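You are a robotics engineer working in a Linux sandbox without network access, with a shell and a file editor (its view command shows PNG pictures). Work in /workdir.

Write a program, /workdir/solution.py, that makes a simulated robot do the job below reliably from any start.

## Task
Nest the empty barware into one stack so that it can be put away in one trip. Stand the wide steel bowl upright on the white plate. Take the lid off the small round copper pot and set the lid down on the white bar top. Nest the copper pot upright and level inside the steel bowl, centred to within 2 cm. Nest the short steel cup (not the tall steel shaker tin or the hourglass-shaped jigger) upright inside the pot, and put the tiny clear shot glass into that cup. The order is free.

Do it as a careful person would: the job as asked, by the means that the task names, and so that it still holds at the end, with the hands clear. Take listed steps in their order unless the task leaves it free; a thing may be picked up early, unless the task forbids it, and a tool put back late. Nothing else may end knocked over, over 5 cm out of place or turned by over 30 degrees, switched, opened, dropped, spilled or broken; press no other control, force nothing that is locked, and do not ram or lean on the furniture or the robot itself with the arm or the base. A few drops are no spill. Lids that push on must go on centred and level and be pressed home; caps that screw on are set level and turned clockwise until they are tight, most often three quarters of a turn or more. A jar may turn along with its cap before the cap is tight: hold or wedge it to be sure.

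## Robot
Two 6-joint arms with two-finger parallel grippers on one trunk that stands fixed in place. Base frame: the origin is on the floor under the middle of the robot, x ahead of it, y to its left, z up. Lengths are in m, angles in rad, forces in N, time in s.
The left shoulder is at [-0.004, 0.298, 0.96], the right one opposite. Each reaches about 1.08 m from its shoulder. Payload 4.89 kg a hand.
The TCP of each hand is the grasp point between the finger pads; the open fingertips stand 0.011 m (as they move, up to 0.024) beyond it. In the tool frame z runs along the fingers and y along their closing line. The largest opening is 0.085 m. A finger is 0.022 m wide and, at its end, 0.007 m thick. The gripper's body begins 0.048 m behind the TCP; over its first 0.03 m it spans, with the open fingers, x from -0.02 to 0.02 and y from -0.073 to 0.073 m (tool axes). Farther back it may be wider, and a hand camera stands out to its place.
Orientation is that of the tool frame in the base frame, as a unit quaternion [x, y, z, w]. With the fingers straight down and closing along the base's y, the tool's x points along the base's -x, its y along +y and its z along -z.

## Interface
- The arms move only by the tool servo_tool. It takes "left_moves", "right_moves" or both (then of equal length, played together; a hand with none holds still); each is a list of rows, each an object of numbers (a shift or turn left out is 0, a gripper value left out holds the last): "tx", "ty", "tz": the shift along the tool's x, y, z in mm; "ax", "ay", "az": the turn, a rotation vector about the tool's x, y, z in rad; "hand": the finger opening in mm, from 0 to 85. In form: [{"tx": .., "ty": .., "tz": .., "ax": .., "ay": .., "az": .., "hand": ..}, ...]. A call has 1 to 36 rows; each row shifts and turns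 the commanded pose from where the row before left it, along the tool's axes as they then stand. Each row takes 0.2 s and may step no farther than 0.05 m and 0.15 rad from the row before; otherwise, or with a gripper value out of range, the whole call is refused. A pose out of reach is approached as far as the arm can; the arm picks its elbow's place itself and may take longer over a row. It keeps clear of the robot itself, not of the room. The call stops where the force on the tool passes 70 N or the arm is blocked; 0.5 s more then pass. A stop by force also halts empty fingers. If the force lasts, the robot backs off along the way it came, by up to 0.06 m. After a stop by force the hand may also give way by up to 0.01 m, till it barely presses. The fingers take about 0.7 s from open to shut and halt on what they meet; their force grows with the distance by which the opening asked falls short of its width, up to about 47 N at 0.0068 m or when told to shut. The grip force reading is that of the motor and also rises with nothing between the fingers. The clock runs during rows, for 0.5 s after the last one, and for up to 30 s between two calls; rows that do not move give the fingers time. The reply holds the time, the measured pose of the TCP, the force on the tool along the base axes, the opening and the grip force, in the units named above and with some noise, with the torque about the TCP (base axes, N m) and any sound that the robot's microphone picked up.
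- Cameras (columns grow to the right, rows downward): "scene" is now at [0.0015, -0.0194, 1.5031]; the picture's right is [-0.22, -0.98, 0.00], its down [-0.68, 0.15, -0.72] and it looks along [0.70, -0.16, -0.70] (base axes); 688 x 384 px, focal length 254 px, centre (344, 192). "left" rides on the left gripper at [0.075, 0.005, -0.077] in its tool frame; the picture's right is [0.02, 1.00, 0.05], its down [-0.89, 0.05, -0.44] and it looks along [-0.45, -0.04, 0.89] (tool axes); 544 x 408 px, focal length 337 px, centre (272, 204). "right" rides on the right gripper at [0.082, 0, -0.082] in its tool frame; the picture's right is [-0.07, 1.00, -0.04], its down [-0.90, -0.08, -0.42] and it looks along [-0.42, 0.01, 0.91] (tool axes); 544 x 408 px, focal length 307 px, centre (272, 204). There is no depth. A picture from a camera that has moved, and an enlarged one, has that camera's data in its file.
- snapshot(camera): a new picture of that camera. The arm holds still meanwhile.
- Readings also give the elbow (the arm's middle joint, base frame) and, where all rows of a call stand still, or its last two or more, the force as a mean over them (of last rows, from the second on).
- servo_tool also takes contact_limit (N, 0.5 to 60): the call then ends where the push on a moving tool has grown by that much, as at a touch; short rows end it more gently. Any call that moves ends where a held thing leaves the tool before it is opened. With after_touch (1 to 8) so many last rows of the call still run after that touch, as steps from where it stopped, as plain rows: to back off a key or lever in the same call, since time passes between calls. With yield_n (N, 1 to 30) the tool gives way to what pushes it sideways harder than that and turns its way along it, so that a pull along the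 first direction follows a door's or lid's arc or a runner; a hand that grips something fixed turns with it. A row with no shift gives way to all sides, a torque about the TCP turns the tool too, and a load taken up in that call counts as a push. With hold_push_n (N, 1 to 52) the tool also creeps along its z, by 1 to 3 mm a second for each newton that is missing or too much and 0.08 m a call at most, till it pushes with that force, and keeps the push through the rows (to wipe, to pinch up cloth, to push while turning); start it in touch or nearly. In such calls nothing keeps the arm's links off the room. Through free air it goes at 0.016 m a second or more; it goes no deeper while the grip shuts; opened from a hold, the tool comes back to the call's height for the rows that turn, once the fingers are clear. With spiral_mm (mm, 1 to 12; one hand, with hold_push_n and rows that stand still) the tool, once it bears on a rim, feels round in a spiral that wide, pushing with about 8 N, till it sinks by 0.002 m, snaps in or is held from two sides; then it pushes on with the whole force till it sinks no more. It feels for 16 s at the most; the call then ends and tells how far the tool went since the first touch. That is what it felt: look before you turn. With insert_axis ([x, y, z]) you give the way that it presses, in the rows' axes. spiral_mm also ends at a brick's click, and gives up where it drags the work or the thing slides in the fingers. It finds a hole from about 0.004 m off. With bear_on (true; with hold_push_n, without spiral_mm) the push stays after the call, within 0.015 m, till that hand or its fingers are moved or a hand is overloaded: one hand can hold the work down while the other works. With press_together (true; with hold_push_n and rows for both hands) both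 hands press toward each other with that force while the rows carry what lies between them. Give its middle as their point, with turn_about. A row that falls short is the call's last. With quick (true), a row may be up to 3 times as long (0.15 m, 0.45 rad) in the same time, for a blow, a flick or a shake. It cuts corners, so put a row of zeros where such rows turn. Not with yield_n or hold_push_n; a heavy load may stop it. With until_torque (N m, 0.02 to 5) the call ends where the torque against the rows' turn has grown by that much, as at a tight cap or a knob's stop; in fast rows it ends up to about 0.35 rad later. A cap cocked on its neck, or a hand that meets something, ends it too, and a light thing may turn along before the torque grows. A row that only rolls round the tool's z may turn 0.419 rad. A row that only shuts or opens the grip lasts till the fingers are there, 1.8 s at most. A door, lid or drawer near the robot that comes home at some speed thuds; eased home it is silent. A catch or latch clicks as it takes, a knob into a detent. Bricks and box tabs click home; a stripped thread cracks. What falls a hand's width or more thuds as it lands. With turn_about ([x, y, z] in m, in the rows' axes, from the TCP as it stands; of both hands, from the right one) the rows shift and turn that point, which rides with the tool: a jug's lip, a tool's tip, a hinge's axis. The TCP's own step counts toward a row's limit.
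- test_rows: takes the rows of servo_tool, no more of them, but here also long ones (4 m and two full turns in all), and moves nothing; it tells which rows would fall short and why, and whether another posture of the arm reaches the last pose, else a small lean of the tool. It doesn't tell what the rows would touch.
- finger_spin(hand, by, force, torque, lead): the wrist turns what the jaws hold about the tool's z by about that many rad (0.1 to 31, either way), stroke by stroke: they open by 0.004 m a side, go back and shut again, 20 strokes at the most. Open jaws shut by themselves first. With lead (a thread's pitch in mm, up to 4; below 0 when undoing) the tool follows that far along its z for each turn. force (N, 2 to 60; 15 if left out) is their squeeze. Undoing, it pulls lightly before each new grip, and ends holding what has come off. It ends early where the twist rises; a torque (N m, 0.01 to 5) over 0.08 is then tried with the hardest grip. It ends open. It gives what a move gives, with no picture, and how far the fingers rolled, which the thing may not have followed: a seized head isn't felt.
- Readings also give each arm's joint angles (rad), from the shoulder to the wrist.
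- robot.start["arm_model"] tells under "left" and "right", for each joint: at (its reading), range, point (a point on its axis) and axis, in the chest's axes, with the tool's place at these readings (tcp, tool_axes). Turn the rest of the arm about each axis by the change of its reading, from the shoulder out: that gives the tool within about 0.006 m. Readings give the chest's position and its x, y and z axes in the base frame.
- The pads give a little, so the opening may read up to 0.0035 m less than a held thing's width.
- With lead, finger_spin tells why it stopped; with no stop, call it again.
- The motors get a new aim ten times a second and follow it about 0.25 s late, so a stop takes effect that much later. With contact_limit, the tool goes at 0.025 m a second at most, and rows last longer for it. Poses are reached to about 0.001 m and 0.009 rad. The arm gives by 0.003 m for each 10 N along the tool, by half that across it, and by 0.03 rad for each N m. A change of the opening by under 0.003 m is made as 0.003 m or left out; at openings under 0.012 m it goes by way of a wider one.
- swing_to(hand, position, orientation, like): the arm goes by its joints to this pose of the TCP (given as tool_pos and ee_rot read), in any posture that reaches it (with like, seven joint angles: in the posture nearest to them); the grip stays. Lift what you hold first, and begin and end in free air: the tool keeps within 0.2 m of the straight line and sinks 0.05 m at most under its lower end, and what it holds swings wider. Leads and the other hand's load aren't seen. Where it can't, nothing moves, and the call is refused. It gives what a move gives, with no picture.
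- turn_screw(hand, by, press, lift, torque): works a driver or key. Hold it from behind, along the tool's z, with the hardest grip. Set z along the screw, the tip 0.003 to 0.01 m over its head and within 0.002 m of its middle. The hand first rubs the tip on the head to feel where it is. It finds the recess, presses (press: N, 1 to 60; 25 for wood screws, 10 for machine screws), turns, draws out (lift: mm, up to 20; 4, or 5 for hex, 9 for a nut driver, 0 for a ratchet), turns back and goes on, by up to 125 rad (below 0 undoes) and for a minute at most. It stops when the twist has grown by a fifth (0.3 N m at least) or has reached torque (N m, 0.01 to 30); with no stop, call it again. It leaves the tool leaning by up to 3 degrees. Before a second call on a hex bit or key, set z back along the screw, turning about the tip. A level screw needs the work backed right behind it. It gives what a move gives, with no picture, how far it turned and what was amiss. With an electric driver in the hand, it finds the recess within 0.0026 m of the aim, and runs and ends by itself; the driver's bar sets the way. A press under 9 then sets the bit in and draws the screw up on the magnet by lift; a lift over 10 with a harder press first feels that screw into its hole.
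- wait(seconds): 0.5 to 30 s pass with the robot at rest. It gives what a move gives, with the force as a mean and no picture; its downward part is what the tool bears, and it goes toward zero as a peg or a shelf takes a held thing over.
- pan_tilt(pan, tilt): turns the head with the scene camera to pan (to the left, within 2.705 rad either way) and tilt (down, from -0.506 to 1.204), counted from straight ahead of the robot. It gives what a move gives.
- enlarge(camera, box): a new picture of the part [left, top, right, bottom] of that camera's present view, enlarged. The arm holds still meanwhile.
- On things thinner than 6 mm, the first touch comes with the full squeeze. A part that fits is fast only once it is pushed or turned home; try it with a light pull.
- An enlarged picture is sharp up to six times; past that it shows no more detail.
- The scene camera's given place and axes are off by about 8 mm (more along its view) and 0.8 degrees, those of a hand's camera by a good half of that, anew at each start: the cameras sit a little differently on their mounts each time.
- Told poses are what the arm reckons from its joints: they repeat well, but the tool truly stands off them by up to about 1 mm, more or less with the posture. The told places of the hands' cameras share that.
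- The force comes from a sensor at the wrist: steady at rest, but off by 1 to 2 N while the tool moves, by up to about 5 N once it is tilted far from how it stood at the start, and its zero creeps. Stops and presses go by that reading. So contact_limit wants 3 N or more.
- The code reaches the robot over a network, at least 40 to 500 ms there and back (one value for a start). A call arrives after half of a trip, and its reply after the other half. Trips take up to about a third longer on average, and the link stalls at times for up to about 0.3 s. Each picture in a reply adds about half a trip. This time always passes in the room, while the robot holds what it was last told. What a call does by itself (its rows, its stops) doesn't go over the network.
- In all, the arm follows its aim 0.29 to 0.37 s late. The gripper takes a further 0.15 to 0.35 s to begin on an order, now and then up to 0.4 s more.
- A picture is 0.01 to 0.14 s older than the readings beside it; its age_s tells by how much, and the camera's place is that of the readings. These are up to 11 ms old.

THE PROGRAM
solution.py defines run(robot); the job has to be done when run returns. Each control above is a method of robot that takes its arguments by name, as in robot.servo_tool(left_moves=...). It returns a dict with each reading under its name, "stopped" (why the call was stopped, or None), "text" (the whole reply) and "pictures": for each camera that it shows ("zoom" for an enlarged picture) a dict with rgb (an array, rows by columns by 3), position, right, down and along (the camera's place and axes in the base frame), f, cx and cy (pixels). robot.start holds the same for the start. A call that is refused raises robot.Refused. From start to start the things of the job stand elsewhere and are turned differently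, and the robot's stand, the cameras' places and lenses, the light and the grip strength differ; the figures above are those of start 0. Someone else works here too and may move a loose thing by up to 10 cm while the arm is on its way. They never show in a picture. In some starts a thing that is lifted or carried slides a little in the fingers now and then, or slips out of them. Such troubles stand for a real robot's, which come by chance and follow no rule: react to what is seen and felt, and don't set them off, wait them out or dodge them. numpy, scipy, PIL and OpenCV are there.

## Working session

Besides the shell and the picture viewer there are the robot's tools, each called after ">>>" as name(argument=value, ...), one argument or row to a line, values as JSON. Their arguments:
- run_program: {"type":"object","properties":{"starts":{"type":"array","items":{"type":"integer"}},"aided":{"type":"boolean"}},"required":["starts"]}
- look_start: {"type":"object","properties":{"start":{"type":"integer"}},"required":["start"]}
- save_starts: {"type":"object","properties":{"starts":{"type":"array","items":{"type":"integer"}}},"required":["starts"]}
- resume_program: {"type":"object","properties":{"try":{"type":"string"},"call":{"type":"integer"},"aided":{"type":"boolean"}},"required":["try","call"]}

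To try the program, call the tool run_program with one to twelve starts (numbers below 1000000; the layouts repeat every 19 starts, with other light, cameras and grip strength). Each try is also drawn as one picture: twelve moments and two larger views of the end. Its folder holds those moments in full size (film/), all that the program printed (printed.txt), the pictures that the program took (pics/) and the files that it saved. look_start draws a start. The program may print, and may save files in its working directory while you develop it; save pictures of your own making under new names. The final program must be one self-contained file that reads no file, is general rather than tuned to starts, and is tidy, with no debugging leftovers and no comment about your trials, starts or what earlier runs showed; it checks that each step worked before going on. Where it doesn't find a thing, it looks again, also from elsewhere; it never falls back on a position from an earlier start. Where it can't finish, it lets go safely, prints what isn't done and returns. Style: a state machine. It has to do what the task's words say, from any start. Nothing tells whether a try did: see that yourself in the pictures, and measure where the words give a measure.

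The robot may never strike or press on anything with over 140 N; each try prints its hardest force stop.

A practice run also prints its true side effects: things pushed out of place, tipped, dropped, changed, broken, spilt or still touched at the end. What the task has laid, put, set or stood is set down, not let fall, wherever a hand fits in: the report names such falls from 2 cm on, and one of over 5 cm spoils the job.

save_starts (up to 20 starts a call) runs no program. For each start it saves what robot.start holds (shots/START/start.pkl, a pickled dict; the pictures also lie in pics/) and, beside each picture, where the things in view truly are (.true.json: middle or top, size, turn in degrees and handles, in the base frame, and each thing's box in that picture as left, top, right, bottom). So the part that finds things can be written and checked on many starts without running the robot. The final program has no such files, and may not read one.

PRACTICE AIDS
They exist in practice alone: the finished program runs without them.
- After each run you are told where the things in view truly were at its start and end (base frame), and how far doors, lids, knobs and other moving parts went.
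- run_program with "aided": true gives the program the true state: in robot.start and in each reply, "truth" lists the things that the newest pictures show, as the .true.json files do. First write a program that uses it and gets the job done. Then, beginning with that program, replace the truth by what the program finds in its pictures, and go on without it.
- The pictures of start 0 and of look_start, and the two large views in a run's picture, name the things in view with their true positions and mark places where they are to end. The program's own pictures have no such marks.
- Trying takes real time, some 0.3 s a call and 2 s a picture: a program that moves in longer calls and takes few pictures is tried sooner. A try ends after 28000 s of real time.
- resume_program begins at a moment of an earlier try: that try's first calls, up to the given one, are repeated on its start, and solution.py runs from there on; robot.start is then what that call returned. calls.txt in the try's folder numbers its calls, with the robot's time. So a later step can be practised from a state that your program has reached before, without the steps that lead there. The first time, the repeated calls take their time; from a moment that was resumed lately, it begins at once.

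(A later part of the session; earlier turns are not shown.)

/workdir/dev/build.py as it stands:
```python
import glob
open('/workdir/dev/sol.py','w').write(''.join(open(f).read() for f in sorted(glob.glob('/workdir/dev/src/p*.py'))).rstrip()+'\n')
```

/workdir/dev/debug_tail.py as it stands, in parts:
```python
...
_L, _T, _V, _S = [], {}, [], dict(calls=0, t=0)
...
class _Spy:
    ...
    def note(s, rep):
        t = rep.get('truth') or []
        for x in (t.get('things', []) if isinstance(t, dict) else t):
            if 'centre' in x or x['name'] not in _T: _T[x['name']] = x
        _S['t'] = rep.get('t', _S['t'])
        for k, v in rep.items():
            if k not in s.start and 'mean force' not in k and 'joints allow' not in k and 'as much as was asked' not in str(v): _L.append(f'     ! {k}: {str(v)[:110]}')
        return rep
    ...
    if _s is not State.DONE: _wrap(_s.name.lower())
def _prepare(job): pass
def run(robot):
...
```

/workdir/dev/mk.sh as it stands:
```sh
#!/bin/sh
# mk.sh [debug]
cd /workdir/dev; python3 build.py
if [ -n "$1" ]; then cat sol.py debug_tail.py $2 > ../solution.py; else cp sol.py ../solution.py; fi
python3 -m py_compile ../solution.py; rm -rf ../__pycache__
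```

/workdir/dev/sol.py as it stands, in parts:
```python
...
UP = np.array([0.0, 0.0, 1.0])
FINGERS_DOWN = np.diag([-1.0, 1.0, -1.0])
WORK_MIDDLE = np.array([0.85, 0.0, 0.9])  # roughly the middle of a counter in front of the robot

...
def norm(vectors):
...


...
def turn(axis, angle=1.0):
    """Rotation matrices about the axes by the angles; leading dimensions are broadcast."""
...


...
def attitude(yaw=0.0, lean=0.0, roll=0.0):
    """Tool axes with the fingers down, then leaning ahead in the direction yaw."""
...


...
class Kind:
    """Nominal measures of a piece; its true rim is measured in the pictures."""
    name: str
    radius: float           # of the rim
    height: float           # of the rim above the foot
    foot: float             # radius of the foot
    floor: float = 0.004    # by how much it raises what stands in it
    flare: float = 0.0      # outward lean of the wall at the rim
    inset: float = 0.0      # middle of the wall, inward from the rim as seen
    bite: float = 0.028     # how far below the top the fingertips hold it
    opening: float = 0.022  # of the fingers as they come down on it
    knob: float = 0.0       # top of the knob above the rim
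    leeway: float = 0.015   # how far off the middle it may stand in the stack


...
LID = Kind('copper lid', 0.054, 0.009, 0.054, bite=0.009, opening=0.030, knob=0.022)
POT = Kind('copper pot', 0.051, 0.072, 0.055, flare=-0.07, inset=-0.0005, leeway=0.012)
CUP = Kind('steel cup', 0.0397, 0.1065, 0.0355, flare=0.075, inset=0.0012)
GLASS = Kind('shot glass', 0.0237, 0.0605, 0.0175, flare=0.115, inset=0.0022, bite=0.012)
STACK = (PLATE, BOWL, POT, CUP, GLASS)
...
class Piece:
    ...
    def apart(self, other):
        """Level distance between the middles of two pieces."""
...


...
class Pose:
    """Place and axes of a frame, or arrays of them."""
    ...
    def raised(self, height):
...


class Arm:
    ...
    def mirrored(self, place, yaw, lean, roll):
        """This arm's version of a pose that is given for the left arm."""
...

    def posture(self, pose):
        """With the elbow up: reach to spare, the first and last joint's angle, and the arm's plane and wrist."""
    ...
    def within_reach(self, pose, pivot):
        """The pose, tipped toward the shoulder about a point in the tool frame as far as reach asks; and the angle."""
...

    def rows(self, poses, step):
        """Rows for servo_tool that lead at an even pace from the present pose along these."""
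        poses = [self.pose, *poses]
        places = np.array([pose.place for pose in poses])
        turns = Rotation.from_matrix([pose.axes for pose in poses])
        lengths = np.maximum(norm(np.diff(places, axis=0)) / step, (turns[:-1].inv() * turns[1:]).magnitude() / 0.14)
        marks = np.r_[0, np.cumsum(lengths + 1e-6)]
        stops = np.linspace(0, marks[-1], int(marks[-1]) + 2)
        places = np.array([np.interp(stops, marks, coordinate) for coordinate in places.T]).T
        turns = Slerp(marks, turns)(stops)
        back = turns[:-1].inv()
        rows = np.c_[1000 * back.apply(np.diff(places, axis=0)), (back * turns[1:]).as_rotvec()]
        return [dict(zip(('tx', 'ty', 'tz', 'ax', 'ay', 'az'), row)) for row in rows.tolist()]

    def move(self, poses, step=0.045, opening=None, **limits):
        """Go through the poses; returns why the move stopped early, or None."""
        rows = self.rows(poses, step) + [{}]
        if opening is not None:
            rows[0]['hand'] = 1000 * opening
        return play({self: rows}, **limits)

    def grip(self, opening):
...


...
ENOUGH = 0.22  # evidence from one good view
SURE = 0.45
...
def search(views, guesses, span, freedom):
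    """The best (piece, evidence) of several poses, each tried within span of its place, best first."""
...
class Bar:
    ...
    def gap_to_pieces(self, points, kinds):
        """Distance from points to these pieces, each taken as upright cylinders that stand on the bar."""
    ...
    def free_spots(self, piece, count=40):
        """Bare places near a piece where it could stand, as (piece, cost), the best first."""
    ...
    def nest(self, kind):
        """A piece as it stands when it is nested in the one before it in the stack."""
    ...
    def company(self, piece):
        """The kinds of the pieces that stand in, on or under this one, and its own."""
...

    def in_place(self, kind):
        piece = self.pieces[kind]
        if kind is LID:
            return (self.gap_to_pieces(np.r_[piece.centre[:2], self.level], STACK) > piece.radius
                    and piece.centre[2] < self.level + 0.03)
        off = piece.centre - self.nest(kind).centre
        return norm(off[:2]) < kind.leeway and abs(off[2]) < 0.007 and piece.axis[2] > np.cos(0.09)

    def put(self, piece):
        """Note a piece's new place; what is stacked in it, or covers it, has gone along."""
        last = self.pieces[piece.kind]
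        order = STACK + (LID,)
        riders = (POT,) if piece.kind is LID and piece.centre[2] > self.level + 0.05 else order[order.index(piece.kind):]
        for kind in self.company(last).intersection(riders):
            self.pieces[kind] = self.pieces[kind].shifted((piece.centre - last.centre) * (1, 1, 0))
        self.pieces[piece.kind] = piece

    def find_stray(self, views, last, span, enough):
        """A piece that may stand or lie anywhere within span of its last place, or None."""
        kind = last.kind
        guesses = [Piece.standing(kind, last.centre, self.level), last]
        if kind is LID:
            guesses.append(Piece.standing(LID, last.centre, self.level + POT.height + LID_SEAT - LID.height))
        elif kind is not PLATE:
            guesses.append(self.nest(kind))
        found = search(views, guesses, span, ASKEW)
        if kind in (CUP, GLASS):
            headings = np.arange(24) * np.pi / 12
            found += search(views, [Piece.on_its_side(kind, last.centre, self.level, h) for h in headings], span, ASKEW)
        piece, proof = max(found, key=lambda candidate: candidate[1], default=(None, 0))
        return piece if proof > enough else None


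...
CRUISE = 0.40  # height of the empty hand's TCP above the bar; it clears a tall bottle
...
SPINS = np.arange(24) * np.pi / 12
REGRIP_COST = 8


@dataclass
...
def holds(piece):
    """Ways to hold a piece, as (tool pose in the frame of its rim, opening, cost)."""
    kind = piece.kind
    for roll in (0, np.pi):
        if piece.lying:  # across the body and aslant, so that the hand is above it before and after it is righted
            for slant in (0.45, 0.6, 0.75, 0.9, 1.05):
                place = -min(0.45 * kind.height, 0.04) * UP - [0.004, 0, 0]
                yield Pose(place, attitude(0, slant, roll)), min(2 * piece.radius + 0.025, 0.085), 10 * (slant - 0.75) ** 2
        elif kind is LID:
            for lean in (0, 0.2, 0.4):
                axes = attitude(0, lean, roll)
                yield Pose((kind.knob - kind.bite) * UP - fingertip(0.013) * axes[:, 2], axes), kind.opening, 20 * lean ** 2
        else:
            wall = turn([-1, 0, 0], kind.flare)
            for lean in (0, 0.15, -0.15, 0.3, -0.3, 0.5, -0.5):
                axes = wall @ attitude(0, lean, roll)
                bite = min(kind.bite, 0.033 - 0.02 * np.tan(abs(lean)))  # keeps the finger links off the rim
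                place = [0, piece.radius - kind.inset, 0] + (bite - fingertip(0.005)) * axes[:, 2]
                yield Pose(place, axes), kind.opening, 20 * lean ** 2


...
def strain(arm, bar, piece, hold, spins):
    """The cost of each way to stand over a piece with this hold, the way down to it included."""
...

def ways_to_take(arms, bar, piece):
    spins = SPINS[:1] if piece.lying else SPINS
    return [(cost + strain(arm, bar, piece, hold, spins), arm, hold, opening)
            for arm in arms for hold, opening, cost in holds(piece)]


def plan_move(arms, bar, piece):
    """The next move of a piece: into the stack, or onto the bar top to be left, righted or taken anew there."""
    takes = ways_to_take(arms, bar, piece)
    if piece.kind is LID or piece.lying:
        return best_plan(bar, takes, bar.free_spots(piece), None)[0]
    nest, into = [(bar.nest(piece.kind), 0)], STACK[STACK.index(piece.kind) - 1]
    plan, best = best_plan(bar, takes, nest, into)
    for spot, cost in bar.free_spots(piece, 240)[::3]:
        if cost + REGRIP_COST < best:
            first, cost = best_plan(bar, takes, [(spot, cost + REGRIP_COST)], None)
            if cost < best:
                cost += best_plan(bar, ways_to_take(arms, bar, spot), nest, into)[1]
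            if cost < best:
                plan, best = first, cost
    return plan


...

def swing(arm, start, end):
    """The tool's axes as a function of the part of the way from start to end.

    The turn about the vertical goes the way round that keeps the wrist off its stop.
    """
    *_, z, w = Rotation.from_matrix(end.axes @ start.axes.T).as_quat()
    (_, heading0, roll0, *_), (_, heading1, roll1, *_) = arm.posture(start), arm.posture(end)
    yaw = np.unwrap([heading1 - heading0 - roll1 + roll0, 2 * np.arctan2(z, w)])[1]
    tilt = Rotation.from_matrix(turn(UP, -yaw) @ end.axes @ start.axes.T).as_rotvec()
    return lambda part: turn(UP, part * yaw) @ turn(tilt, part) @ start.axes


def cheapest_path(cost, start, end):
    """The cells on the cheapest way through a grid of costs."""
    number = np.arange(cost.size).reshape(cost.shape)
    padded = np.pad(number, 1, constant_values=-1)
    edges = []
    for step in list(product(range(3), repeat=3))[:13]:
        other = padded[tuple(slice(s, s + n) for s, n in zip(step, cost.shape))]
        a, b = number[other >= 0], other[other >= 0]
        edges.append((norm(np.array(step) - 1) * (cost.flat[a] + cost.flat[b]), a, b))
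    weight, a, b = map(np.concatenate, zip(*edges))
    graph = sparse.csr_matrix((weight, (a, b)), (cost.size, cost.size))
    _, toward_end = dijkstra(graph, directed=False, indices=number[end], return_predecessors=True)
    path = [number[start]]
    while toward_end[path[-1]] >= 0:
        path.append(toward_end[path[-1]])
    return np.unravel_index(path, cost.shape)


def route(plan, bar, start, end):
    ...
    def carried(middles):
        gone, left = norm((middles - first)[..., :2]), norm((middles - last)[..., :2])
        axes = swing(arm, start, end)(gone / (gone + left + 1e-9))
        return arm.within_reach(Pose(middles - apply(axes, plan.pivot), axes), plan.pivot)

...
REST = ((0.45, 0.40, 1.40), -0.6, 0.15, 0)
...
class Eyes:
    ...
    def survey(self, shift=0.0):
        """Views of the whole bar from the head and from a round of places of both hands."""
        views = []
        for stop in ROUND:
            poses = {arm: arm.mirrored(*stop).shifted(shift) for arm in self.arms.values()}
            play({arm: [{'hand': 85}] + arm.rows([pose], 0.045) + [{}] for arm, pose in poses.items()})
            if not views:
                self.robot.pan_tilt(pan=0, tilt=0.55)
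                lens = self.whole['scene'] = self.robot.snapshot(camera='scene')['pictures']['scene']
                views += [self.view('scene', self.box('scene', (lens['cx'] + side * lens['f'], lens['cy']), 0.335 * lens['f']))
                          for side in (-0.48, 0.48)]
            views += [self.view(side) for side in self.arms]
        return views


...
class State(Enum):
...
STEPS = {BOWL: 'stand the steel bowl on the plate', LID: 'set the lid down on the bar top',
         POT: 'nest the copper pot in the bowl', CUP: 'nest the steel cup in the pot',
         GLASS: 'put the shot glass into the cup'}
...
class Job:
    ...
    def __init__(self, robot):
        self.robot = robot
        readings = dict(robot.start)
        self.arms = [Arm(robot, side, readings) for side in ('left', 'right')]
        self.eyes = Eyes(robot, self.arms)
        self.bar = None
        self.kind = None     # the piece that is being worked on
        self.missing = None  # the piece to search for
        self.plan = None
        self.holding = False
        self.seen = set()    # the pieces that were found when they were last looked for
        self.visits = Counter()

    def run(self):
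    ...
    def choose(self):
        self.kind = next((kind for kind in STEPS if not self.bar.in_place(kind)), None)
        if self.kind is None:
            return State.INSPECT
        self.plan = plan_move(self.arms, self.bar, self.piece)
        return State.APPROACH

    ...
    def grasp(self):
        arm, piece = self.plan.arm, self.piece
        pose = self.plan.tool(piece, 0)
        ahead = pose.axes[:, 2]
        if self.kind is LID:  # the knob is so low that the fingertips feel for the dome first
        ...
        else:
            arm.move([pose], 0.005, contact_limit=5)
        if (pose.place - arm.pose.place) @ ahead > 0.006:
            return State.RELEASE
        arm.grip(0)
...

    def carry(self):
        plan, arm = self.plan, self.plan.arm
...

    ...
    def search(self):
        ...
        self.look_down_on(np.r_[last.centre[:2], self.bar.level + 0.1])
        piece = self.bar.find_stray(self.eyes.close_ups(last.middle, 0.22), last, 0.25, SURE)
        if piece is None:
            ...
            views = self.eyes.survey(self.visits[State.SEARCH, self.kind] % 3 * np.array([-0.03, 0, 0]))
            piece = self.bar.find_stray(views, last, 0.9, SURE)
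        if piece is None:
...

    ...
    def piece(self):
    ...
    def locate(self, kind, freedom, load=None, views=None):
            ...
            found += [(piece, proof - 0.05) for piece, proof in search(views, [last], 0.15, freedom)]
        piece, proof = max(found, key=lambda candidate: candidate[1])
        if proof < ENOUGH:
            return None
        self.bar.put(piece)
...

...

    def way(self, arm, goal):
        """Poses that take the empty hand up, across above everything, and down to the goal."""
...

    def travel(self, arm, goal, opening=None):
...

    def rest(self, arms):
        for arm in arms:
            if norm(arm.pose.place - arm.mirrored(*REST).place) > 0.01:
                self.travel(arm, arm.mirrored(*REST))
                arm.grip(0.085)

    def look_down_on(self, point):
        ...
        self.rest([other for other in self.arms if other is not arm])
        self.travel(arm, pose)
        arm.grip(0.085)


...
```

```bash
cd /workdir; cut -c1-170 runs/012_start3/log.txt
```

```text
0 t0 SURVEY cpu5 level 0.8908
     ! taken: 
     ! 2.15 times; it has an f, cx and cy of its own: 
     ! 2.15 times; it has an f, cx and cy of its own: 
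     ! taken: 
     ! taken: 
     ! taken: 
     ! taken: 
     ! taken: 
     ! taken: 
     ! taken: 
     ! taken: 
     ! taken: 
     ! taken: 
     ! taken: 
     ! taken: 
     ! left hand out of reach, approached as far as the arm can: row 6 (row 6: joint 6 at its end (1 is at the shoulder); short by 0.016 m and 0.14 rad)
     ! right hand out of reach, approached as far as the arm can: row 6 (row 6: joint 6 at its end (1 is at the shoulder); short by 0.016 m and 0.14 rad)
     ! taken: 
     ! taken: 
25 t29 CHOOSE steel bowl right spins [0.5 1.3] lean 0.00 goal [0.780 0.100 0.987] into white plate
25 t29 APPROACH
28 t50 AIM
     ! 4.20 times; it has an f, cx and cy of its own: 
     ! taken: 
     ! 3.34 times; it has an f, cx and cy of its own: 
     locate steel bowl v16 1.2 s1.00 r0.85 l0.70 err [0.2 0.7 0.6] tilt 0/0
31 t50 GRASP w 4.8 off [-0.1 0.0 -0.3]
33 t57 CARRY w 4.8 off [1.7 1.4 38.2] held err [-0.9 1.9 -1.5] tilt 1/2
34 t61 ALIGN
     ! 3.52 times; it has an f, cx and cy of its own: 
     ! taken: 
     ! 2.60 times; it has an f, cx and cy of its own: 
     locate white plate v19 0.3 s0.99 r0.65 l0.95 err [0.7 1.2 -1.0] tilt 0/0
37 t61 LOWER w 4.8 off [0.3 0.2 0.3] held err [0.0 2.2 -1.7] tilt 0/2 foot 8
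38 t66 RELEASE
40 t70 VERIFY
     ! 3.68 times; it has an f, cx and cy of its own: 
     ! taken: 
     ! 2.58 times; it has an f, cx and cy of its own: 
     locate steel bowl v22 1.6 s1.00 r1.00 l0.98 err [0.8 0.1 -0.3] tilt 1/0
43 t70 CHOOSE copper lid left spins [3.4 3.4] lean 0.00 goal [0.870 0.550 0.900] into None
43 t70 APPROACH
46 t82 AIM
     ! 4.74 times; it has an f, cx and cy of its own: 
     ! 3.60 times; it has an f, cx and cy of its own: 
     ! taken: 
     locate copper lid v25 1.3 s0.94 r0.00 l1.00 err [-0.6 0.6 -11.4] tilt 0/0
49 t82 GRASP w 12.9 off [0.2 0.6 -1.3]
52 t91 CARRY
     ! stopped in row 5 (left hand): the held thing left the tool; the commanded pose is now the measured one
53 t93 SEARCH v28 -> CHOOSE err [-0.7 1.0 -11.0] tilt 7/9
     ! 3.46 times; it has an f, cx and cy of its own: 
     ! 2.76 times; it has an f, cx and cy of its own: 
     ! taken: 
58 t101 CHOOSE copper lid left spins [3.4 3.4] lean 0.00 goal [0.870 0.550 0.900] into None
58 t101 APPROACH
59 t108 AIM
     ! 4.74 times; it has an f, cx and cy of its own: 
     ! 3.58 times; it has an f, cx and cy of its own: 
     ! taken: 
     locate copper lid v31 1.0 s0.99 r0.00 l1.00 err [-0.9 1.6 -10.4] tilt 9/9
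62 t108 GRASP w 12.9 off [0.1 0.8 -2.2]
65 t116 CARRY w 12.3 off [-0.7 -0.2 30.4] held err [-0.7 1.8 -12.3] tilt 0/5
66 t120 ALIGN
66 t120 LOWER w 12.9 off [0.4 -0.2 -1.8] held err [-0.6 0.9 -13.5] tilt 0/0 foot 1
67 t123 RELEASE
69 t126 VERIFY
     ! 4.92 times; it has an f, cx and cy of its own: 
     ! 4.08 times; it has an f, cx and cy of its own: 
     ! taken: 
     locate copper lid v34 1.3 s1.00 r0.00 l1.00 err [-0.4 0.6 -12.6] tilt 3/0
72 t126 CHOOSE copper pot left spins [0.0 6.0] lean 0.00 goal [0.780 0.099 0.973] into steel bowl
72 t126 APPROACH
73 t132 AIM
     ! 4.86 times; it has an f, cx and cy of its own: 
     ! 3.68 times; it has an f, cx and cy of its own: 
     ! taken: 
     locate copper pot v37 1.0 s1.00 r0.00 l1.00 err [-0.5 0.8 -0.3] tilt 0/0
76 t132 GRASP w 5.6 off [0.4 0.3 1.3]
78 t139 CARRY
     ! stopped in row 5 (left hand): the held thing left the tool; the commanded pose is now the measured one
79 t141 SEARCH v40 -> CHOOSE err [-0.7 -0.7 0.4] tilt 0/0
     ! 3.34 times; it has an f, cx and cy of its own: 
     ! 2.52 times; it has an f, cx and cy of its own: 
     ! taken: 
84 t148 CHOOSE copper pot left spins [0.0 6.0] lean 0.00 goal [0.780 0.099 0.973] into steel bowl
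84 t148 APPROACH
85 t156 AIM
     ! 4.88 times; it has an f, cx and cy of its own: 
     ! 3.64 times; it has an f, cx and cy of its own: 
     ! taken: 
     locate copper pot v43 1.4 s0.98 r0.00 l1.00 err [-0.8 0.7 0.4] tilt 0/0
88 t156 GRASP w 5.3 off [-0.2 -0.3 0.7]
90 t162 CARRY w 5.3 off [-0.3 0.4 116.4] held err [1.2 -0.8 1.2] tilt 0/0
91 t166 ALIGN
     ! 3.68 times; it has an f, cx and cy of its own: 
     ! 2.55 times; it has an f, cx and cy of its own: 
     ! taken: 
     locate steel bowl v46 0.6 s1.00 r0.75 l0.91 err [0.9 0.6 -0.2] tilt 1/0
94 t166 LOWER w 5.3 off [-0.7 0.4 2.3] held err [0.1 -0.9 1.0] tilt 0/1 foot 11
95 t174 RELEASE
97 t178 VERIFY
     ! 4.50 times; it has an f, cx and cy of its own: 
     ! 3.16 times; it has an f, cx and cy of its own: 
     ! taken: 
     locate copper pot v49 4.0 s1.00 r0.92 l1.00 err [0.3 0.3 -1.8] tilt 0/0
100 t178 CHOOSE steel cup left spins [0.0 6.0] lean 0.00 goal [0.779 0.103 1.011] into copper pot
100 t178 APPROACH
101 t184 AIM
     ! 4.52 times; it has an f, cx and cy of its own: 
     ! 2.89 times; it has an f, cx and cy of its own: 
     ! taken: 
     locate steel cup v52 0.5 s1.00 r0.99 l1.00 err [0.3 -0.5 -1.6] tilt 0/0
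104 t184 GRASP w 4.8 off [0.2 -0.1 0.6]
106 t191 CARRY
     ! stopped in row 6 (left hand): the held thing left the tool; the commanded pose is now the measured one
107 t192 SEARCH v55 -> CHOOSE err [-0.2 0.3 -2.0] tilt 85/87
     ! 3.00 times; it has an f, cx and cy of its own: 
     ! 2.04 times; it has an f, cx and cy of its own: 
     ! taken: 
112 t200 CHOOSE steel cup right spins [0.0 0.3] lean 0.68 goal [0.720 -0.110 0.997] into None
112 t200 APPROACH
115 t214 AIM
     ! 4.25 times; it has an f, cx and cy of its own: 
     ! taken: 
     ! 3.53 times; it has an f, cx and cy of its own: 
     locate steel cup v58 2.9 s0.00 r0.95 l0.96 err [0.8 -0.9 -3.5] tilt 87/87
118 t214 GRASP w 85.1 off [-4.4 2.2 5.4]
119 t222 RELEASE
121 t226 VERIFY
     ! 4.22 times; it has an f, cx and cy of its own: 
     ! taken: 
     ! 3.55 times; it has an f, cx and cy of its own: 
     locate steel cup v61 3.5 s0.00 r0.91 l0.97 err [-0.1 -1.0 -2.7] tilt 87/87
124 t226 CHOOSE steel cup right spins [0.0 0.3] lean 0.68 goal [0.720 -0.110 0.997] into None
124 t226 APPROACH
125 t231 AIM
     ! 4.25 times; it has an f, cx and cy of its own: 
     ! taken: 
     ! 3.55 times; it has an f, cx and cy of its own: 
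     locate steel cup v64 1.0 s0.00 r0.94 l0.96 err [0.1 -1.5 -2.9] tilt 87/87
128 t231 GRASP w 85.1 off [-3.8 2.9 6.2]
129 t238 RELEASE
131 t242 VERIFY
     ! 4.25 times; it has an f, cx and cy of its own: 
     ! taken: 
     ! 3.55 times; it has an f, cx and cy of its own: 
     locate steel cup v67 2.8 s0.00 r0.95 l0.97 err [0.6 -0.4 -2.7] tilt 87/87
134 t242 CHOOSE steel cup right spins [0.0 0.3] lean 0.68 goal [0.720 -0.110 0.997] into None
134 t242 APPROACH
135 t247 AIM
     ! 4.22 times; it has an f, cx and cy of its own: 
     ! taken: 
     ! 3.55 times; it has an f, cx and cy of its own: 
     locate steel cup v70 0.7 s0.00 r0.95 l0.94 err [0.5 -0.6 -2.6] tilt 87/87
138 t247 GRASP w 85.1 off [-4.1 2.7 6.0]
139 t254 RELEASE
141 t258 VERIFY
     ! 4.27 times; it has an f, cx and cy of its own: 
     ! taken: 
     ! 3.55 times; it has an f, cx and cy of its own: 
     locate steel cup v73 2.3 s0.00 r0.94 l0.96 err [0.5 -0.6 -2.4] tilt 87/87
144 t258 CHOOSE steel cup right spins [0.0 0.3] lean 0.68 goal [0.720 -0.110 0.997] into None
144 t258 APPROACH
145 t263 AIM
     ! 4.27 times; it has an f, cx and cy of its own: 
     ! taken: 
     ! 3.55 times; it has an f, cx and cy of its own: 
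     locate steel cup v76 1.1 s0.00 r0.95 l0.95 err [0.5 -1.1 -2.8] tilt 87/87
148 t263 GRASP w 85.1 off [-3.4 2.7 6.2]
149 t270 RELEASE
151 t274 VERIFY
     ! 4.27 times; it has an f, cx and cy of its own: 
     ! taken: 
     ! 3.55 times; it has an f, cx and cy of its own: 
     locate steel cup v79 2.5 s0.00 r0.92 l0.98 err [0.7 -0.7 -2.2] tilt 87/87
154 t274 CHOOSE steel cup right spins [0.0 0.3] lean 0.68 goal [0.720 -0.110 0.997] into None
154 t274 APPROACH
155 t279 AIM
     ! 4.27 times; it has an f, cx and cy of its own: 
     ! taken: 
     ! 3.55 times; it has an f, cx and cy of its own: 
     locate steel cup v82 1.1 s0.00 r0.95 l0.96 err [1.0 -1.3 -2.7] tilt 87/87
158 t279 GRASP w 85.1 off [-3.2 3.0 5.9]
159 t286 RELEASE
161 t290 VERIFY
     ! 4.27 times; it has an f, cx and cy of its own: 
     ! taken: 
     ! 3.55 times; it has an f, cx and cy of its own: 
     locate steel cup v85 3.4 s0.00 r0.93 l0.95 err [0.1 -0.2 -2.3] tilt 87/87
164 t290 CHOOSE steel cup right spins [0.0 0.3] lean 0.68 goal [0.720 -0.110 0.997] into None
164 t290 APPROACH
165 t295 AIM
     ! 4.27 times; it has an f, cx and cy of its own: 
     ! taken: 
     ! 3.55 times; it has an f, cx and cy of its own: 
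     locate steel cup v88 1.5 s0.00 r0.95 l0.94 err [0.7 -1.0 -3.1] tilt 87/87
168 t295 GRASP w 85.1 off [-5.2 1.5 6.7]
169 t302 RELEASE
171 t306 VERIFY
     ! 4.27 times; it has an f, cx and cy of its own: 
     ! taken: 
     ! 3.55 times; it has an f, cx and cy of its own: 
     locate steel cup v91 2.9 s0.00 r0.93 l0.97 err [0.2 -0.3 -2.2] tilt 86/87
174 t306 CHOOSE steel cup right spins [0.0 0.3] lean 0.68 goal [0.720 -0.110 0.997] into None
174 t306 APPROACH
175 t311 AIM
     ! 4.27 times; it has an f, cx and cy of its own: 
     ! taken: 
     ! 3.58 times; it has an f, cx and cy of its own: 
     locate steel cup v94 1.4 s0.00 r0.95 l0.95 err [0.5 -1.0 -2.7] tilt 87/87
178 t311 GRASP w 85.1 off [-4.3 1.8 6.2]
179 t318 RELEASE
181 t322 VERIFY
     ! 4.30 times; it has an f, cx and cy of its own: 
     ! taken: 
     ! 3.58 times; it has an f, cx and cy of its own: 
     locate steel cup v97 4.6 s0.00 r0.93 l0.95 err [0.0 -0.7 -2.7] tilt 86/87
184 t322 CHOOSE steel cup right spins [0.0 0.3] lean 0.68 goal [0.720 -0.110 0.997] into None
184 t322 APPROACH
185 t327 AIM
     ! 4.32 times; it has an f, cx and cy of its own: 
     ! taken: 
     ! 3.58 times; it has an f, cx and cy of its own: 
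     locate steel cup v100 1.0 s0.00 r0.94 l0.98 err [0.3 -1.2 -3.0] tilt 86/87
188 t327 GRASP w 85.1 off [-2.6 1.9 6.2]
189 t335 RELEASE
191 t338 VERIFY
     ! 4.30 times; it has an f, cx and cy of its own: 
     ! taken: 
     ! 3.58 times; it has an f, cx and cy of its own: 
     locate steel cup v103 5.3 s0.00 r0.94 l0.97 err [0.6 -0.8 -2.7] tilt 86/87
194 t338 CHOOSE steel cup right spins [0.0 0.3] lean 0.68 goal [0.720 -0.110 0.997] into None
194 t338 GIVE_UP
```

```bash
cd /workdir/dev; cat > ed.py <<'E'
def sub(f, a, b, n=1):
    p='/workdir/dev/'+(f if f.endswith('.py') else __import__('glob').glob(f'/workdir/dev/src/{f}*.py')[0][13:]); s=open(p).read()
    assert a in s, (f, a[:60]); open(p,'w').write(s.replace(a,b,n))
def cut(f, a, b, new):
    p=__import__('glob').glob(f'/workdir/dev/src/{f}*.py')[0]; s=open(p).read(); i=s.index(a); j=s.index(b,i)
    open(p,'w').write(s[:i]+new+s[j:])
E
python3 - <<'E'
from ed import *
sub('debug_tail.py',"if k not in s.start and","if k not in s.start and k != 'taken' and 'times; it' not in k and")
cut('p5','def swing(','def cheapest_path','')
sub('p5','swing(arm, start, end)(gone / (gone + left + 1e-9))','arm.swing(start, end, gone / (gone + left + 1e-9))')
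sub('p2','    def rows(self','''    def swing(self, start, end, part):
        """The tool's axes at parts of the way from start to end, turning the way that keeps the wrist off its stop."""
        *_, z, w = Rotation.from_matrix(end.axes @ start.axes.T).as_quat()
        (_, heading0, roll0, *_), (_, heading1, roll1, *_) = self.posture(start), self.posture(end)
        yaw = np.unwrap([heading1 - heading0 - roll1 + roll0, 2 * np.arctan2(z, w)])[1]
        tilt = Rotation.from_matrix(turn(UP, -yaw) @ end.axes @ start.axes.T).as_rotvec()
        return turn(UP, part * yaw) @ turn(tilt, part) @ start.axes

    def way(self, goal, cruise):
        """Poses that take the hand up to the height of cruise, across, and down to the goal."""
        rise, fall = (pose.raised(np.linspace(0, max(cruise - pose.place[2], 0), 5)) for pose in (self.pose, goal))
        parts = np.linspace(0, 1, 7)
        across = Pose(np.linspace(rise.place[-1], fall.place[-1], len(parts)), self.swing(self.pose, goal, parts))
        return [pose for leg in (rise, across, fall[::-1]) for pose in self.within_reach(leg, np.zeros(3))[0]]

    def rows(self''')
cut('p6','    def way(self','    def rest(self','''    def travel(self, arm, goal, opening):
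        return arm.move(arm.way(goal, (self.bar.level if self.bar else WORK_MIDDLE[2]) + CRUISE), opening=opening)

''')
sub('p6','''                self.travel(arm, arm.mirrored(*REST))
                arm.grip(0.085)
''','''                self.travel(arm, arm.mirrored(*REST), WIDEST)
''')
sub('p6','''        self.travel(arm, pose)
        arm.grip(0.085)
''','''        self.travel(arm, pose, WIDEST)
''')
sub('p6',"[{'hand': 85}] + arm.rows([pose], 0.045) + [{}]","arm.rows(arm.way(pose, 0), 0.045) + [{'hand': 1000 * WIDEST}]")
sub('p2',"rows[0]['hand'] = 1000 * opening","rows[len(rows) // 2]['hand'] = 1000 * opening")
sub('p2','"""Go through the poses; returns why the move stopped early, or None."""','"""Go along the poses, setting the opening half way; returns why the move stopped early, or None."""')
sub('p1',"WORK_MIDDLE =","WIDEST = 0.085  # opening of the fingers\nWORK_MIDDLE =")
sub('p5','''                place = -min(0.45 * kind.height, 0.04) * UP - [0.004, 0, 0]
                yield Pose(place, attitude(0, slant, roll)), min(2 * piece.radius + 0.025, 0.085), 10 * (slant - 0.75) ** 2
''','''                depth = min((0.039 - piece.radius * np.sin(slant)) / np.cos(slant), 0.025)  # keeps the palm off the rim
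                place = np.array([min(piece.radius - 0.028, 0), 0, -depth])  # and the fingertips off the bar
                yield Pose(place, attitude(0, slant, roll)), min(2 * piece.radius + 0.025, WIDEST), 10 * (slant - 0.75) ** 2
''')
sub('p5','''def ways_to_take(arms, bar, piece):
    spins = SPINS[:1] if piece.lying else SPINS
    return [(cost + strain(arm, bar, piece, hold, spins), arm, hold, opening)
            for arm in arms for hold, opening, cost in holds(piece)]
''','''def ways_to_take(arms, bar, piece, missed=()):
    """The takes of a piece; those that are like a pose in which it was missed cost more."""
    spins = SPINS[:1] if piece.lying else SPINS
    takes = []
    for hold, opening, cost in holds(piece):
        for pose in missed:
            unlike = ((piece.frame @ turn(UP, spins) @ hold.axes - pose.axes) ** 2).sum((1, 2))
            cost = cost + 3 * np.exp(-4 * unlike)
        takes += [(cost + strain(arm, bar, piece, hold, spins), arm, hold, opening) for arm in arms]
    return takes
''')
sub('p5','def plan_move(arms, bar, piece):','def plan_move(arms, bar, piece, missed):')
sub('p5','takes = ways_to_take(arms, bar, piece)','takes = ways_to_take(arms, bar, piece, missed)')
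sub('p6','plan_move(self.arms, self.bar, self.piece)','plan_move(self.arms, self.bar, self.piece, self.missed[self.kind])')
sub('p6',"        self.visits = Counter()\n","        self.missed = {kind: [] for kind in STEPS}  # tool poses in which a grasp came to nothing\n        self.visits = Counter()\n")
cut('p6',"        if (pose.place - arm.pose.place) @ ahead > 0.006:","    def carry(",'''        if (pose.place - arm.pose.place) @ ahead < 0.006:
            arm.grip(0)
            least, most = (0.028, 0.084) if piece.lying else (0.008, 0.018) if self.kind is LID else (0.0015, 0.009)
            self.holding = least < arm.width < most
        if not self.holding:
            self.missed[self.kind].append(pose)
        return State.CARRY if self.holding else State.RELEASE

''')
E
./mk.sh debug; cat > lg.sh <<'E'
#!/bin/sh
# compact log
grep -vE "^[0-9]+ t[0-9]+ (APPROACH|AIM|ALIGN|VERIFY|RELEASE)$" $1/log.txt | sed -E 's/(steel|copper|white|shot) //g; s/; the commanded.*//; s/^ +/  /' | cut -c1-150
E
chmod +x lg.sh
```

```text
(no output)
```

>>> run_program(
  starts=[3],
  aided=true,
)

```text
start 3: the program ran to its end; ended at 425 s after 266 calls; force stops 0; side effects: none; picture: runs/013_start3/film.png
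truly, at the start (base frame, m): steel ice bowl middle [0.924, -0.304, 0.936], turned -63.0 degrees; side plate middle [0.78, 0.099, 0.901], turned 160.0 degrees; copper lid middle [0.865, 0.36, 0.974], turned 91.0 degrees; white bar top top [0.967, -0.058, 0.891], turned -90.0 degrees; copper pot middle [0.865, 0.36, 0.927], turned 91.0 degrees; steel julep cup middle [0.712, -0.129, 0.945], turned -36.0 degrees; copper pot top [0.865, 0.36, 0.895], turned 91.0 degrees; shot glass middle [0.68, 0.259, 0.921], turned 31.0 degrees
truly, at the end (base frame, m): steel ice bowl middle [0.8, 0.111, 0.943], turned -18.0 degrees; side plate middle [0.8, 0.111, 0.901], turned 162.0 degrees; copper lid middle [0.87, 0.549, 0.907], turned 76.0 degrees; white bar top top [0.967, -0.058, 0.891], turned -90.0 degrees; copper pot middle [0.807, 0.113, 0.938], turned 98.0 degrees; steel julep cup middle [0.809, 0.115, 0.96], turned -17.0 degrees; mint amaro bottle cap middle [0.783, -0.512, 1.168], turned 159.0 degrees
The steel cup slipped from the fingers.
Not done: put the shot glass into the cup
```

```bash
cd /workdir; dev/lg.sh runs/013_start3 | sed -n '/CHOOSE cup/,$p'
```

```text
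72 t120 CHOOSE cup left spins [0.0 6.0] lean 0.00 goal [0.781 0.098 1.011] into pot
  locate cup v40 0.7 s1.00 r0.99 l1.00 err [0.5 -0.5 -1.4] tilt 0/0
76 t125 GRASP w 4.8 off [-0.2 0.6 0.7]
78 t132 CARRY
  ! stopped in row 5 (left hand): the held thing left the tool
79 t134 SEARCH v43 -> CHOOSE err [0.9 -1.7 -1.3] tilt 1/0
83 t139 CHOOSE cup left spins [6.0 6.0] lean 0.00 goal [0.781 0.098 1.011] into pot
  locate cup v46 0.4 s0.98 r0.99 l1.00 err [1.1 -1.6 -1.6] tilt 1/0
87 t147 GRASP w 4.8 off [0.2 0.5 -0.0]
89 t154 CARRY w 4.8 off [0.8 -0.2 113.3] held err [0.6 0.2 -2.6] tilt 0/0
  locate pot v49 0.6 s0.99 r0.85 l0.97 err [0.5 0.9 -0.9] tilt 1/0
93 t157 LOWER w 4.8 off [0.2 -0.6 -1.3] held err [0.6 -0.1 -3.1] tilt 0/0 foot 15
  locate cup v52 2.0 s0.99 r0.99 l1.00 err [0.5 -0.5 -1.6] tilt 1/0
99 t169 CHOOSE glass left spins [0.0 6.0] lean 0.00 goal [0.780 0.098 0.969] into cup
  locate glass v55 2.2 s0.99 r0.00 l1.00 err [-0.9 0.8 0.3] tilt 0/0
103 t175 GRASP w 5.9 off [-0.8 0.0 0.9]
105 t181 CARRY w 5.9 off [0.2 -0.7 132.4] held err [-0.0 0.0 0.7] tilt 0/0
  locate cup v58 0.5 s1.00 r0.76 l1.00 err [0.0 -0.6 -1.6] tilt 1/0
109 t184 LOWER w 5.9 off [0.4 1.6 17.9] held err [0.1 -0.4 0.9] tilt 1/1 foot 35
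  locate glass v61 14.7 s0.59 r0.32 l1.00 err [-2.9 0.9 -0.2] tilt 7/0
116 t202 CHOOSE glass left spins [6.0 6.0] lean 0.00 goal [0.780 0.098 0.969] into cup
  locate glass v64 1.9 s0.49 r0.44 l0.90 err [-1.9 -0.3 -0.0] tilt 7/0
120 t209 GRASP w 22.4 off [2.4 3.0 17.8]
  locate glass v67 1.4 s0.56 r0.43 l1.00 err [-3.1 -0.5 0.3] tilt 7/0
127 t221 CHOOSE glass left spins [0.5 0.0] lean 0.00 goal [0.780 0.098 0.969] into cup
  locate glass v70 17.2 s0.26 r0.57 l0.97 err [-4.5 -3.8 1.7] tilt 9/0
131 t227 CHOOSE glass left spins [0.5 0.0] lean 0.00 goal [0.780 0.098 0.969] into cup
  locate glass v73 2.4 s0.30 r0.57 l0.98 err [-5.8 -3.4 1.1] tilt 11/0
135 t232 GRASP w 9.5 off [0.2 0.3 -0.2]
  locate glass v76 6.6 s0.36 r0.31 l1.00 err [-1.9 -3.2 2.2] tilt 8/0
143 t246 CHOOSE glass left spins [2.1 2.6] lean 0.00 goal [0.780 0.098 0.969] into cup
  locate glass v79 None s0.22 r0.30 l0.31 err [-4.9 -5.2 3.2] tilt 8/0
147 t254 SEARCH v82 -> CHOOSE err [0.5 1.6 -9.5] tilt 0/0
151 t260 CHOOSE glass left spins [2.1 2.6] lean 0.00 goal [0.780 0.098 0.969] into cup
  locate glass v85 None s0.32 r0.25 l0.24 err [-9.5 -8.4 -9.5] tilt 0/1
155 t267 SEARCH cpu7 v88 -> CHOOSE err [195.3 630.7 9.6] tilt 3/0
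  ! stopped in row 3 (left hand): the held thing left the tool
185 t308 CHOOSE glass left spins [4.7 3.9] lean -0.48 goal [0.780 0.098 0.969] into cup
  ! left hand out of reach, approached as far as the arm can: row 21 (row 21: joint 3 at its end (1 is at the shoulder); short by 0.007 m and 0.035 ra
  locate glass v107 1.1 s0.82 err [194.4 630.3 9.6] tilt 3/0
188 t322 GRASP w 21.6 off [-4.2 -14.5 173.3]
  ! left hand out of reach, approached as far as the arm can: row 24 (row 24: joint 3 at its end (1 is at the shoulder); short by 0.005 m and 0.017 ra
  ! left hand out of reach, approached as far as the arm can: row 2 (row 2: joint 3 at its end (1 is at the shoulder); short by 0.005 m and 0.017 rad)
  ! left hand out of reach, approached as far as the arm can: row 6 (row 6: joint 3 at its end (1 is at the shoulder); short by 0.011 m and 0.122 rad)
  locate glass v108 6.0 s0.98 err [196.2 632.0 10.3] tilt 9/0
194 t336 CHOOSE glass left spins [4.5 3.7] lean -0.48 goal [0.780 0.098 0.969] into cup
  locate glass v109 13.9 s0.77 l0.89 err [193.6 640.9 10.1] tilt 14/0
  locate glass v111 4.0 s0.00 l0.84 err [192.7 643.3 9.5] tilt 16/0
  locate glass v113 103.9 s0.00 l0.83 err [211.4 543.3 11.3] tilt 22/0
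203 t344 CHOOSE glass left spins [2.9 2.9] lean -0.15 goal [0.780 0.098 0.969] into cup
  ! left hand out of reach, approached as far as the arm can: row 5 (row 5: joint 3 at its end (1 is at the shoulder); short by 0.02 m and 0.07 rad)
  locate glass v115 None s0.13 err [211.4 543.3 11.3] tilt 22/0
205 t347 SEARCH cpu5 v116 -> SEARCH err [211.4 543.3 11.3] tilt 22/0
  ! left hand out of reach, approached as far as the arm can: row 2 (row 2: joint 3 at its end (1 is at the shoulder); short by 0.019 m and 0.087 rad)
  ! left hand out of reach, approached as far as the arm can: row 1 (row 1: joint 3 at its end (1 is at the shoulder); short by 0.001 m and 0.07 rad)
  ! left hand out of reach, approached as far as the arm can: row 1 (row 1: joint 3 at its end (1 is at the shoulder); short by 0.002 m and 0.07 rad)
  ! left hand out of reach, approached as far as the arm can: row 1 (row 1: joint 3 at its end (1 is at the shoulder); short by 0.001 m and 0.087 rad)
  ! left hand out of reach, approached as far as the arm can: row 1 (row 1: joint 3 at its end (1 is at the shoulder); short by 0.001 m and 0.105 rad)
  ! left hand out of reach, approached as far as the arm can: row 1 (row 1: joint 3 at its end (1 is at the shoulder); short by 0.001 m and 0.122 rad)
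  ! left hand out of reach, approached as far as the arm can: row 1 (row 1: joint 3 at its end (1 is at the shoulder); short by 0.001 m and 0.105 rad)
  ! left hand out of reach, approached as far as the arm can: row 1 (row 1: joint 3 at its end (1 is at the shoulder); short by 0.001 m and 0.105 rad)
  ! left hand out of reach, approached as far as the arm can: row 1 (row 1: joint 3 at its end (1 is at the shoulder); short by 0.001 m and 0.122 rad)
  ! left hand out of reach, approached as far as the arm can: row 1 (row 1: joint 3 at its end (1 is at the shoulder); short by 0.001 m and 0.105 rad)
234 t369 SEARCH cpu6 v133 -> CHOOSE err [192.5 633.1 10.9] tilt 3/0
  ! left hand out of reach, approached as far as the arm can: row 1 (row 1: joint 3 at its end (1 is at the shoulder); short by 0.001 m and 0.122 rad)
  ! left hand out of reach, approached as far as the arm can: row 5 (row 5: joint 3 at its end (1 is at the shoulder); short by 0.002 m and 0.122 rad)
  ! left hand out of reach, approached as far as the arm can: row 2 (row 2: joint 3 at its end (1 is at the shoulder); short by 0.01 m and 0.052 rad)
264 t416 CHOOSE glass left spins [5.5 6.0] lean 0.48 goal [0.780 0.098 0.969] into cup
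264 t416 GIVE_UP
```

View /workdir/runs/013_start3/film.png

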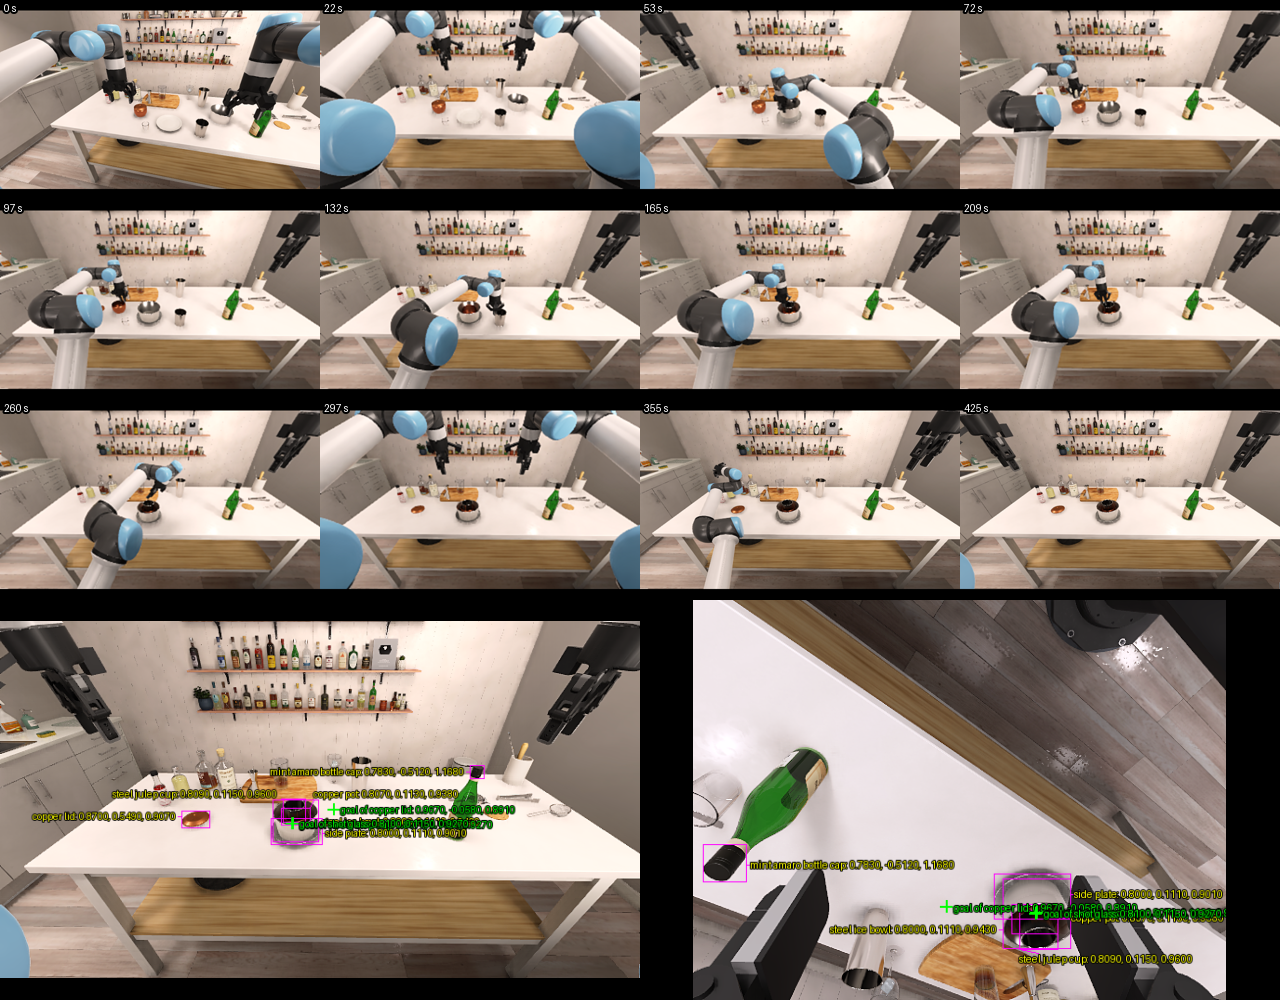

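```bash
cd /workdir/dev; python3 - <<'E'
from ed import *
cut('p4','    def in_place(','    def put(','''    def in_place(self, kind):
        piece = self.pieces[kind]
        if kind is LID:
            return (self.gap_to_pieces(np.r_[piece.centre[:2], self.level], STACK) > -0.001
                    and min(piece.apart(self.pieces[other]) - other.radius for other in STACK) > piece.radius
                    and piece.centre[2] < self.level + 0.03)
        off = piece.centre - self.nest(kind).centre
        aside, above, askew = (0.022, 0.015, 0.3) if kind is GLASS else (0.013, 0.007, 0.09)
        return norm(off[:2]) < aside and abs(off[2]) < above and piece.axis[2] > np.cos(askew)

    def out_of_reach(self, kind):
        """Whether a piece sits where no finger fits beside its wall."""
        piece, cup = self.pieces[kind], self.pieces[CUP]
        return kind in (POT, GLASS) and CUP in self.company(piece) and piece.centre[2] < cup.centre[2] - 0.02

    def was_bare(self, piece):
        """Whether nothing but the pieces stood at this piece's place when the bar was charted."""
        under = norm((self.ground - piece.middle)[..., :2]) < max(piece.radius, 0.03)
        return under.any() and (self.room[under] > 0).mean() > 0.6

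''')
sub('p4','''            return (self.gap_to_pieces(np.r_[piece.centre[:2], self.level], STACK) > -0.001
                    and min(''','''            return (min(''')
sub('p4','''        piece, proof = max(found, key=lambda candidate: candidate[1], default=(None, 0))
        return piece if proof > enough else None
''','''        return self.most_likely(found, SURE)

    def most_likely(self, found, enough):
        """Of some (piece, evidence), the best piece that can't be something else, or None."""
        found = [(piece, proof) for piece, proof in found if proof > enough
                 and (piece.apart(self.pieces[piece.kind]) < 0.01 or self.was_bare(piece))]
        return max(found, key=lambda candidate: candidate[1], default=[None])[0]
''')
sub('p4','span, enough):','span):')
sub('p6',', 0.25, SURE)',', 0.25)'); sub('p6',', 0.9, SURE)',', 0.9)')
sub('p6','''        piece, proof = max(found, key=lambda candidate: candidate[1])
        if proof < ENOUGH:
''','''        piece = self.bar.most_likely(found, ENOUGH)
        if piece is None:
''')
sub('p1',"    leeway: float = 0.015   # how far off the middle it may stand in the stack\n",""); sub('p1',", leeway=0.012","")
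sub('p6','''        self.plan = plan_move(self.arms, self.bar, self.piece, self.missed[self.kind])
        return State.APPROACH
''','''        self.plan, cost = plan_move(self.arms, self.bar, self.piece, self.missed[self.kind])
        if cost > HOPELESS or self.bar.out_of_reach(self.kind):
            print(f'There is no safe way to move the {self.kind.name}.')
            return State.GIVE_UP
        return State.APPROACH
''')
sub('p5','bar.free_spots(piece), None)[0]','bar.free_spots(piece), None)')
sub('p5','''                plan, best = first, cost
    return plan
''','''                plan, best = first, cost
    return plan, best
''')
sub('p5','"""The next move of a piece: into','"""The next (plan, cost) for a piece: into')
sub('p5','REGRIP_COST = 8\n','REGRIP_COST = 8\nHOPELESS = 120  # cost of a plan that is out of reach or leads through something\n')
sub('debug_tail.py',"def _prepare(job)","""_pm = plan_move
def plan_move(*a):
    r = _pm(*a); _L[-1] += f' c{r[1]:.1f}'; return r
def _prepare(job)""")
E
./mk.sh debug; cat > sm.py <<'E'
import sys,re,glob
# one-line summary per run: state letters and anomalies
for d in sorted(glob.glob(f'/workdir/runs/{sys.argv[1]}_*'), key=lambda x:int(x.split('start')[1])):
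    out=[]; worst=0
    for l in open(d+'/log.txt'):
        l=re.sub(r'(steel|copper|white|shot) ','',l.strip())
        if m:=re.search(r'CHOOSE c(\S+)(?: cpu\d+)? (\w+) (\w)\w+ .*lean (\S+) .*into (\w+)',l): out.append(f"| {m[2]}{'>aside' if m[5]=='None' and m[2]!='lid' else ''} {m[3]}"+(f' c{m[1]}' if float(m[1])>4 else ''))
        elif m:=re.search(r'locate (\w+) v(\d*) (\S+) (.*?)(?:err|at) \[(.*)\] tilt (\d+)',l):
            ev=sum(max(float(x[1:])-.5,0) for x in m[4].split())
            if m[3]=='None' or float(m[3])>(16 if m[1]=='glass' else 5): out.append(f'{m[1]}~{m[3]}')
            if m[3]!='None' and ev<0.4: out.append(f'weak:{m[1]}v{m[2]}={ev:.2f}')
            if 'err' in l and m[3]!='None': worst=max(worst,*[abs(float(x)) for x in m[5].split()[:2]])
        elif m:=re.search(r'GRASP.* w (\S+) off \[\S+ \S+ (\S+)\]',l):
            if abs(float(m[2]))>3.5 or not 2<float(m[1])<14: out.append(f'grasp(w{m[1]},z{m[2]})')
        elif m:=re.search(r'LOWER.* off \[\S+ \S+ (\S+)\](?:.*foot (\S+))?',l):
            if abs(float(m[1]))>3.5: out.append(f'low{m[1]}'+(f'/f{m[2]}' if m[2] else ''))
        elif m:=re.search(r'stopped in row (\d+).*: (.{22})',l): out.append(f'SLIP{m[1]}' if 'held thing' in l else f'STOP({m[2]})')
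        elif 'out of reach' in l: out.append('reach'+re.search(r'joint (\d)|$',l).group(0)[-1:])
        elif l.startswith('!'): out.append(l[:30])
        elif m:=re.search(r'SEARCH.*-> (\w+).*tilt (\S+)',l): out.append(f'SEARCH({m[2]})' if m[1]!='SEARCH' else 'SEARCH-fail')
        elif re.search('GIVE_UP|Error',l): out.append(l[:80])
    print(d.split('start')[1],f'e{worst:.1f}',' '.join(out))
E
```

```text
(no output)
```

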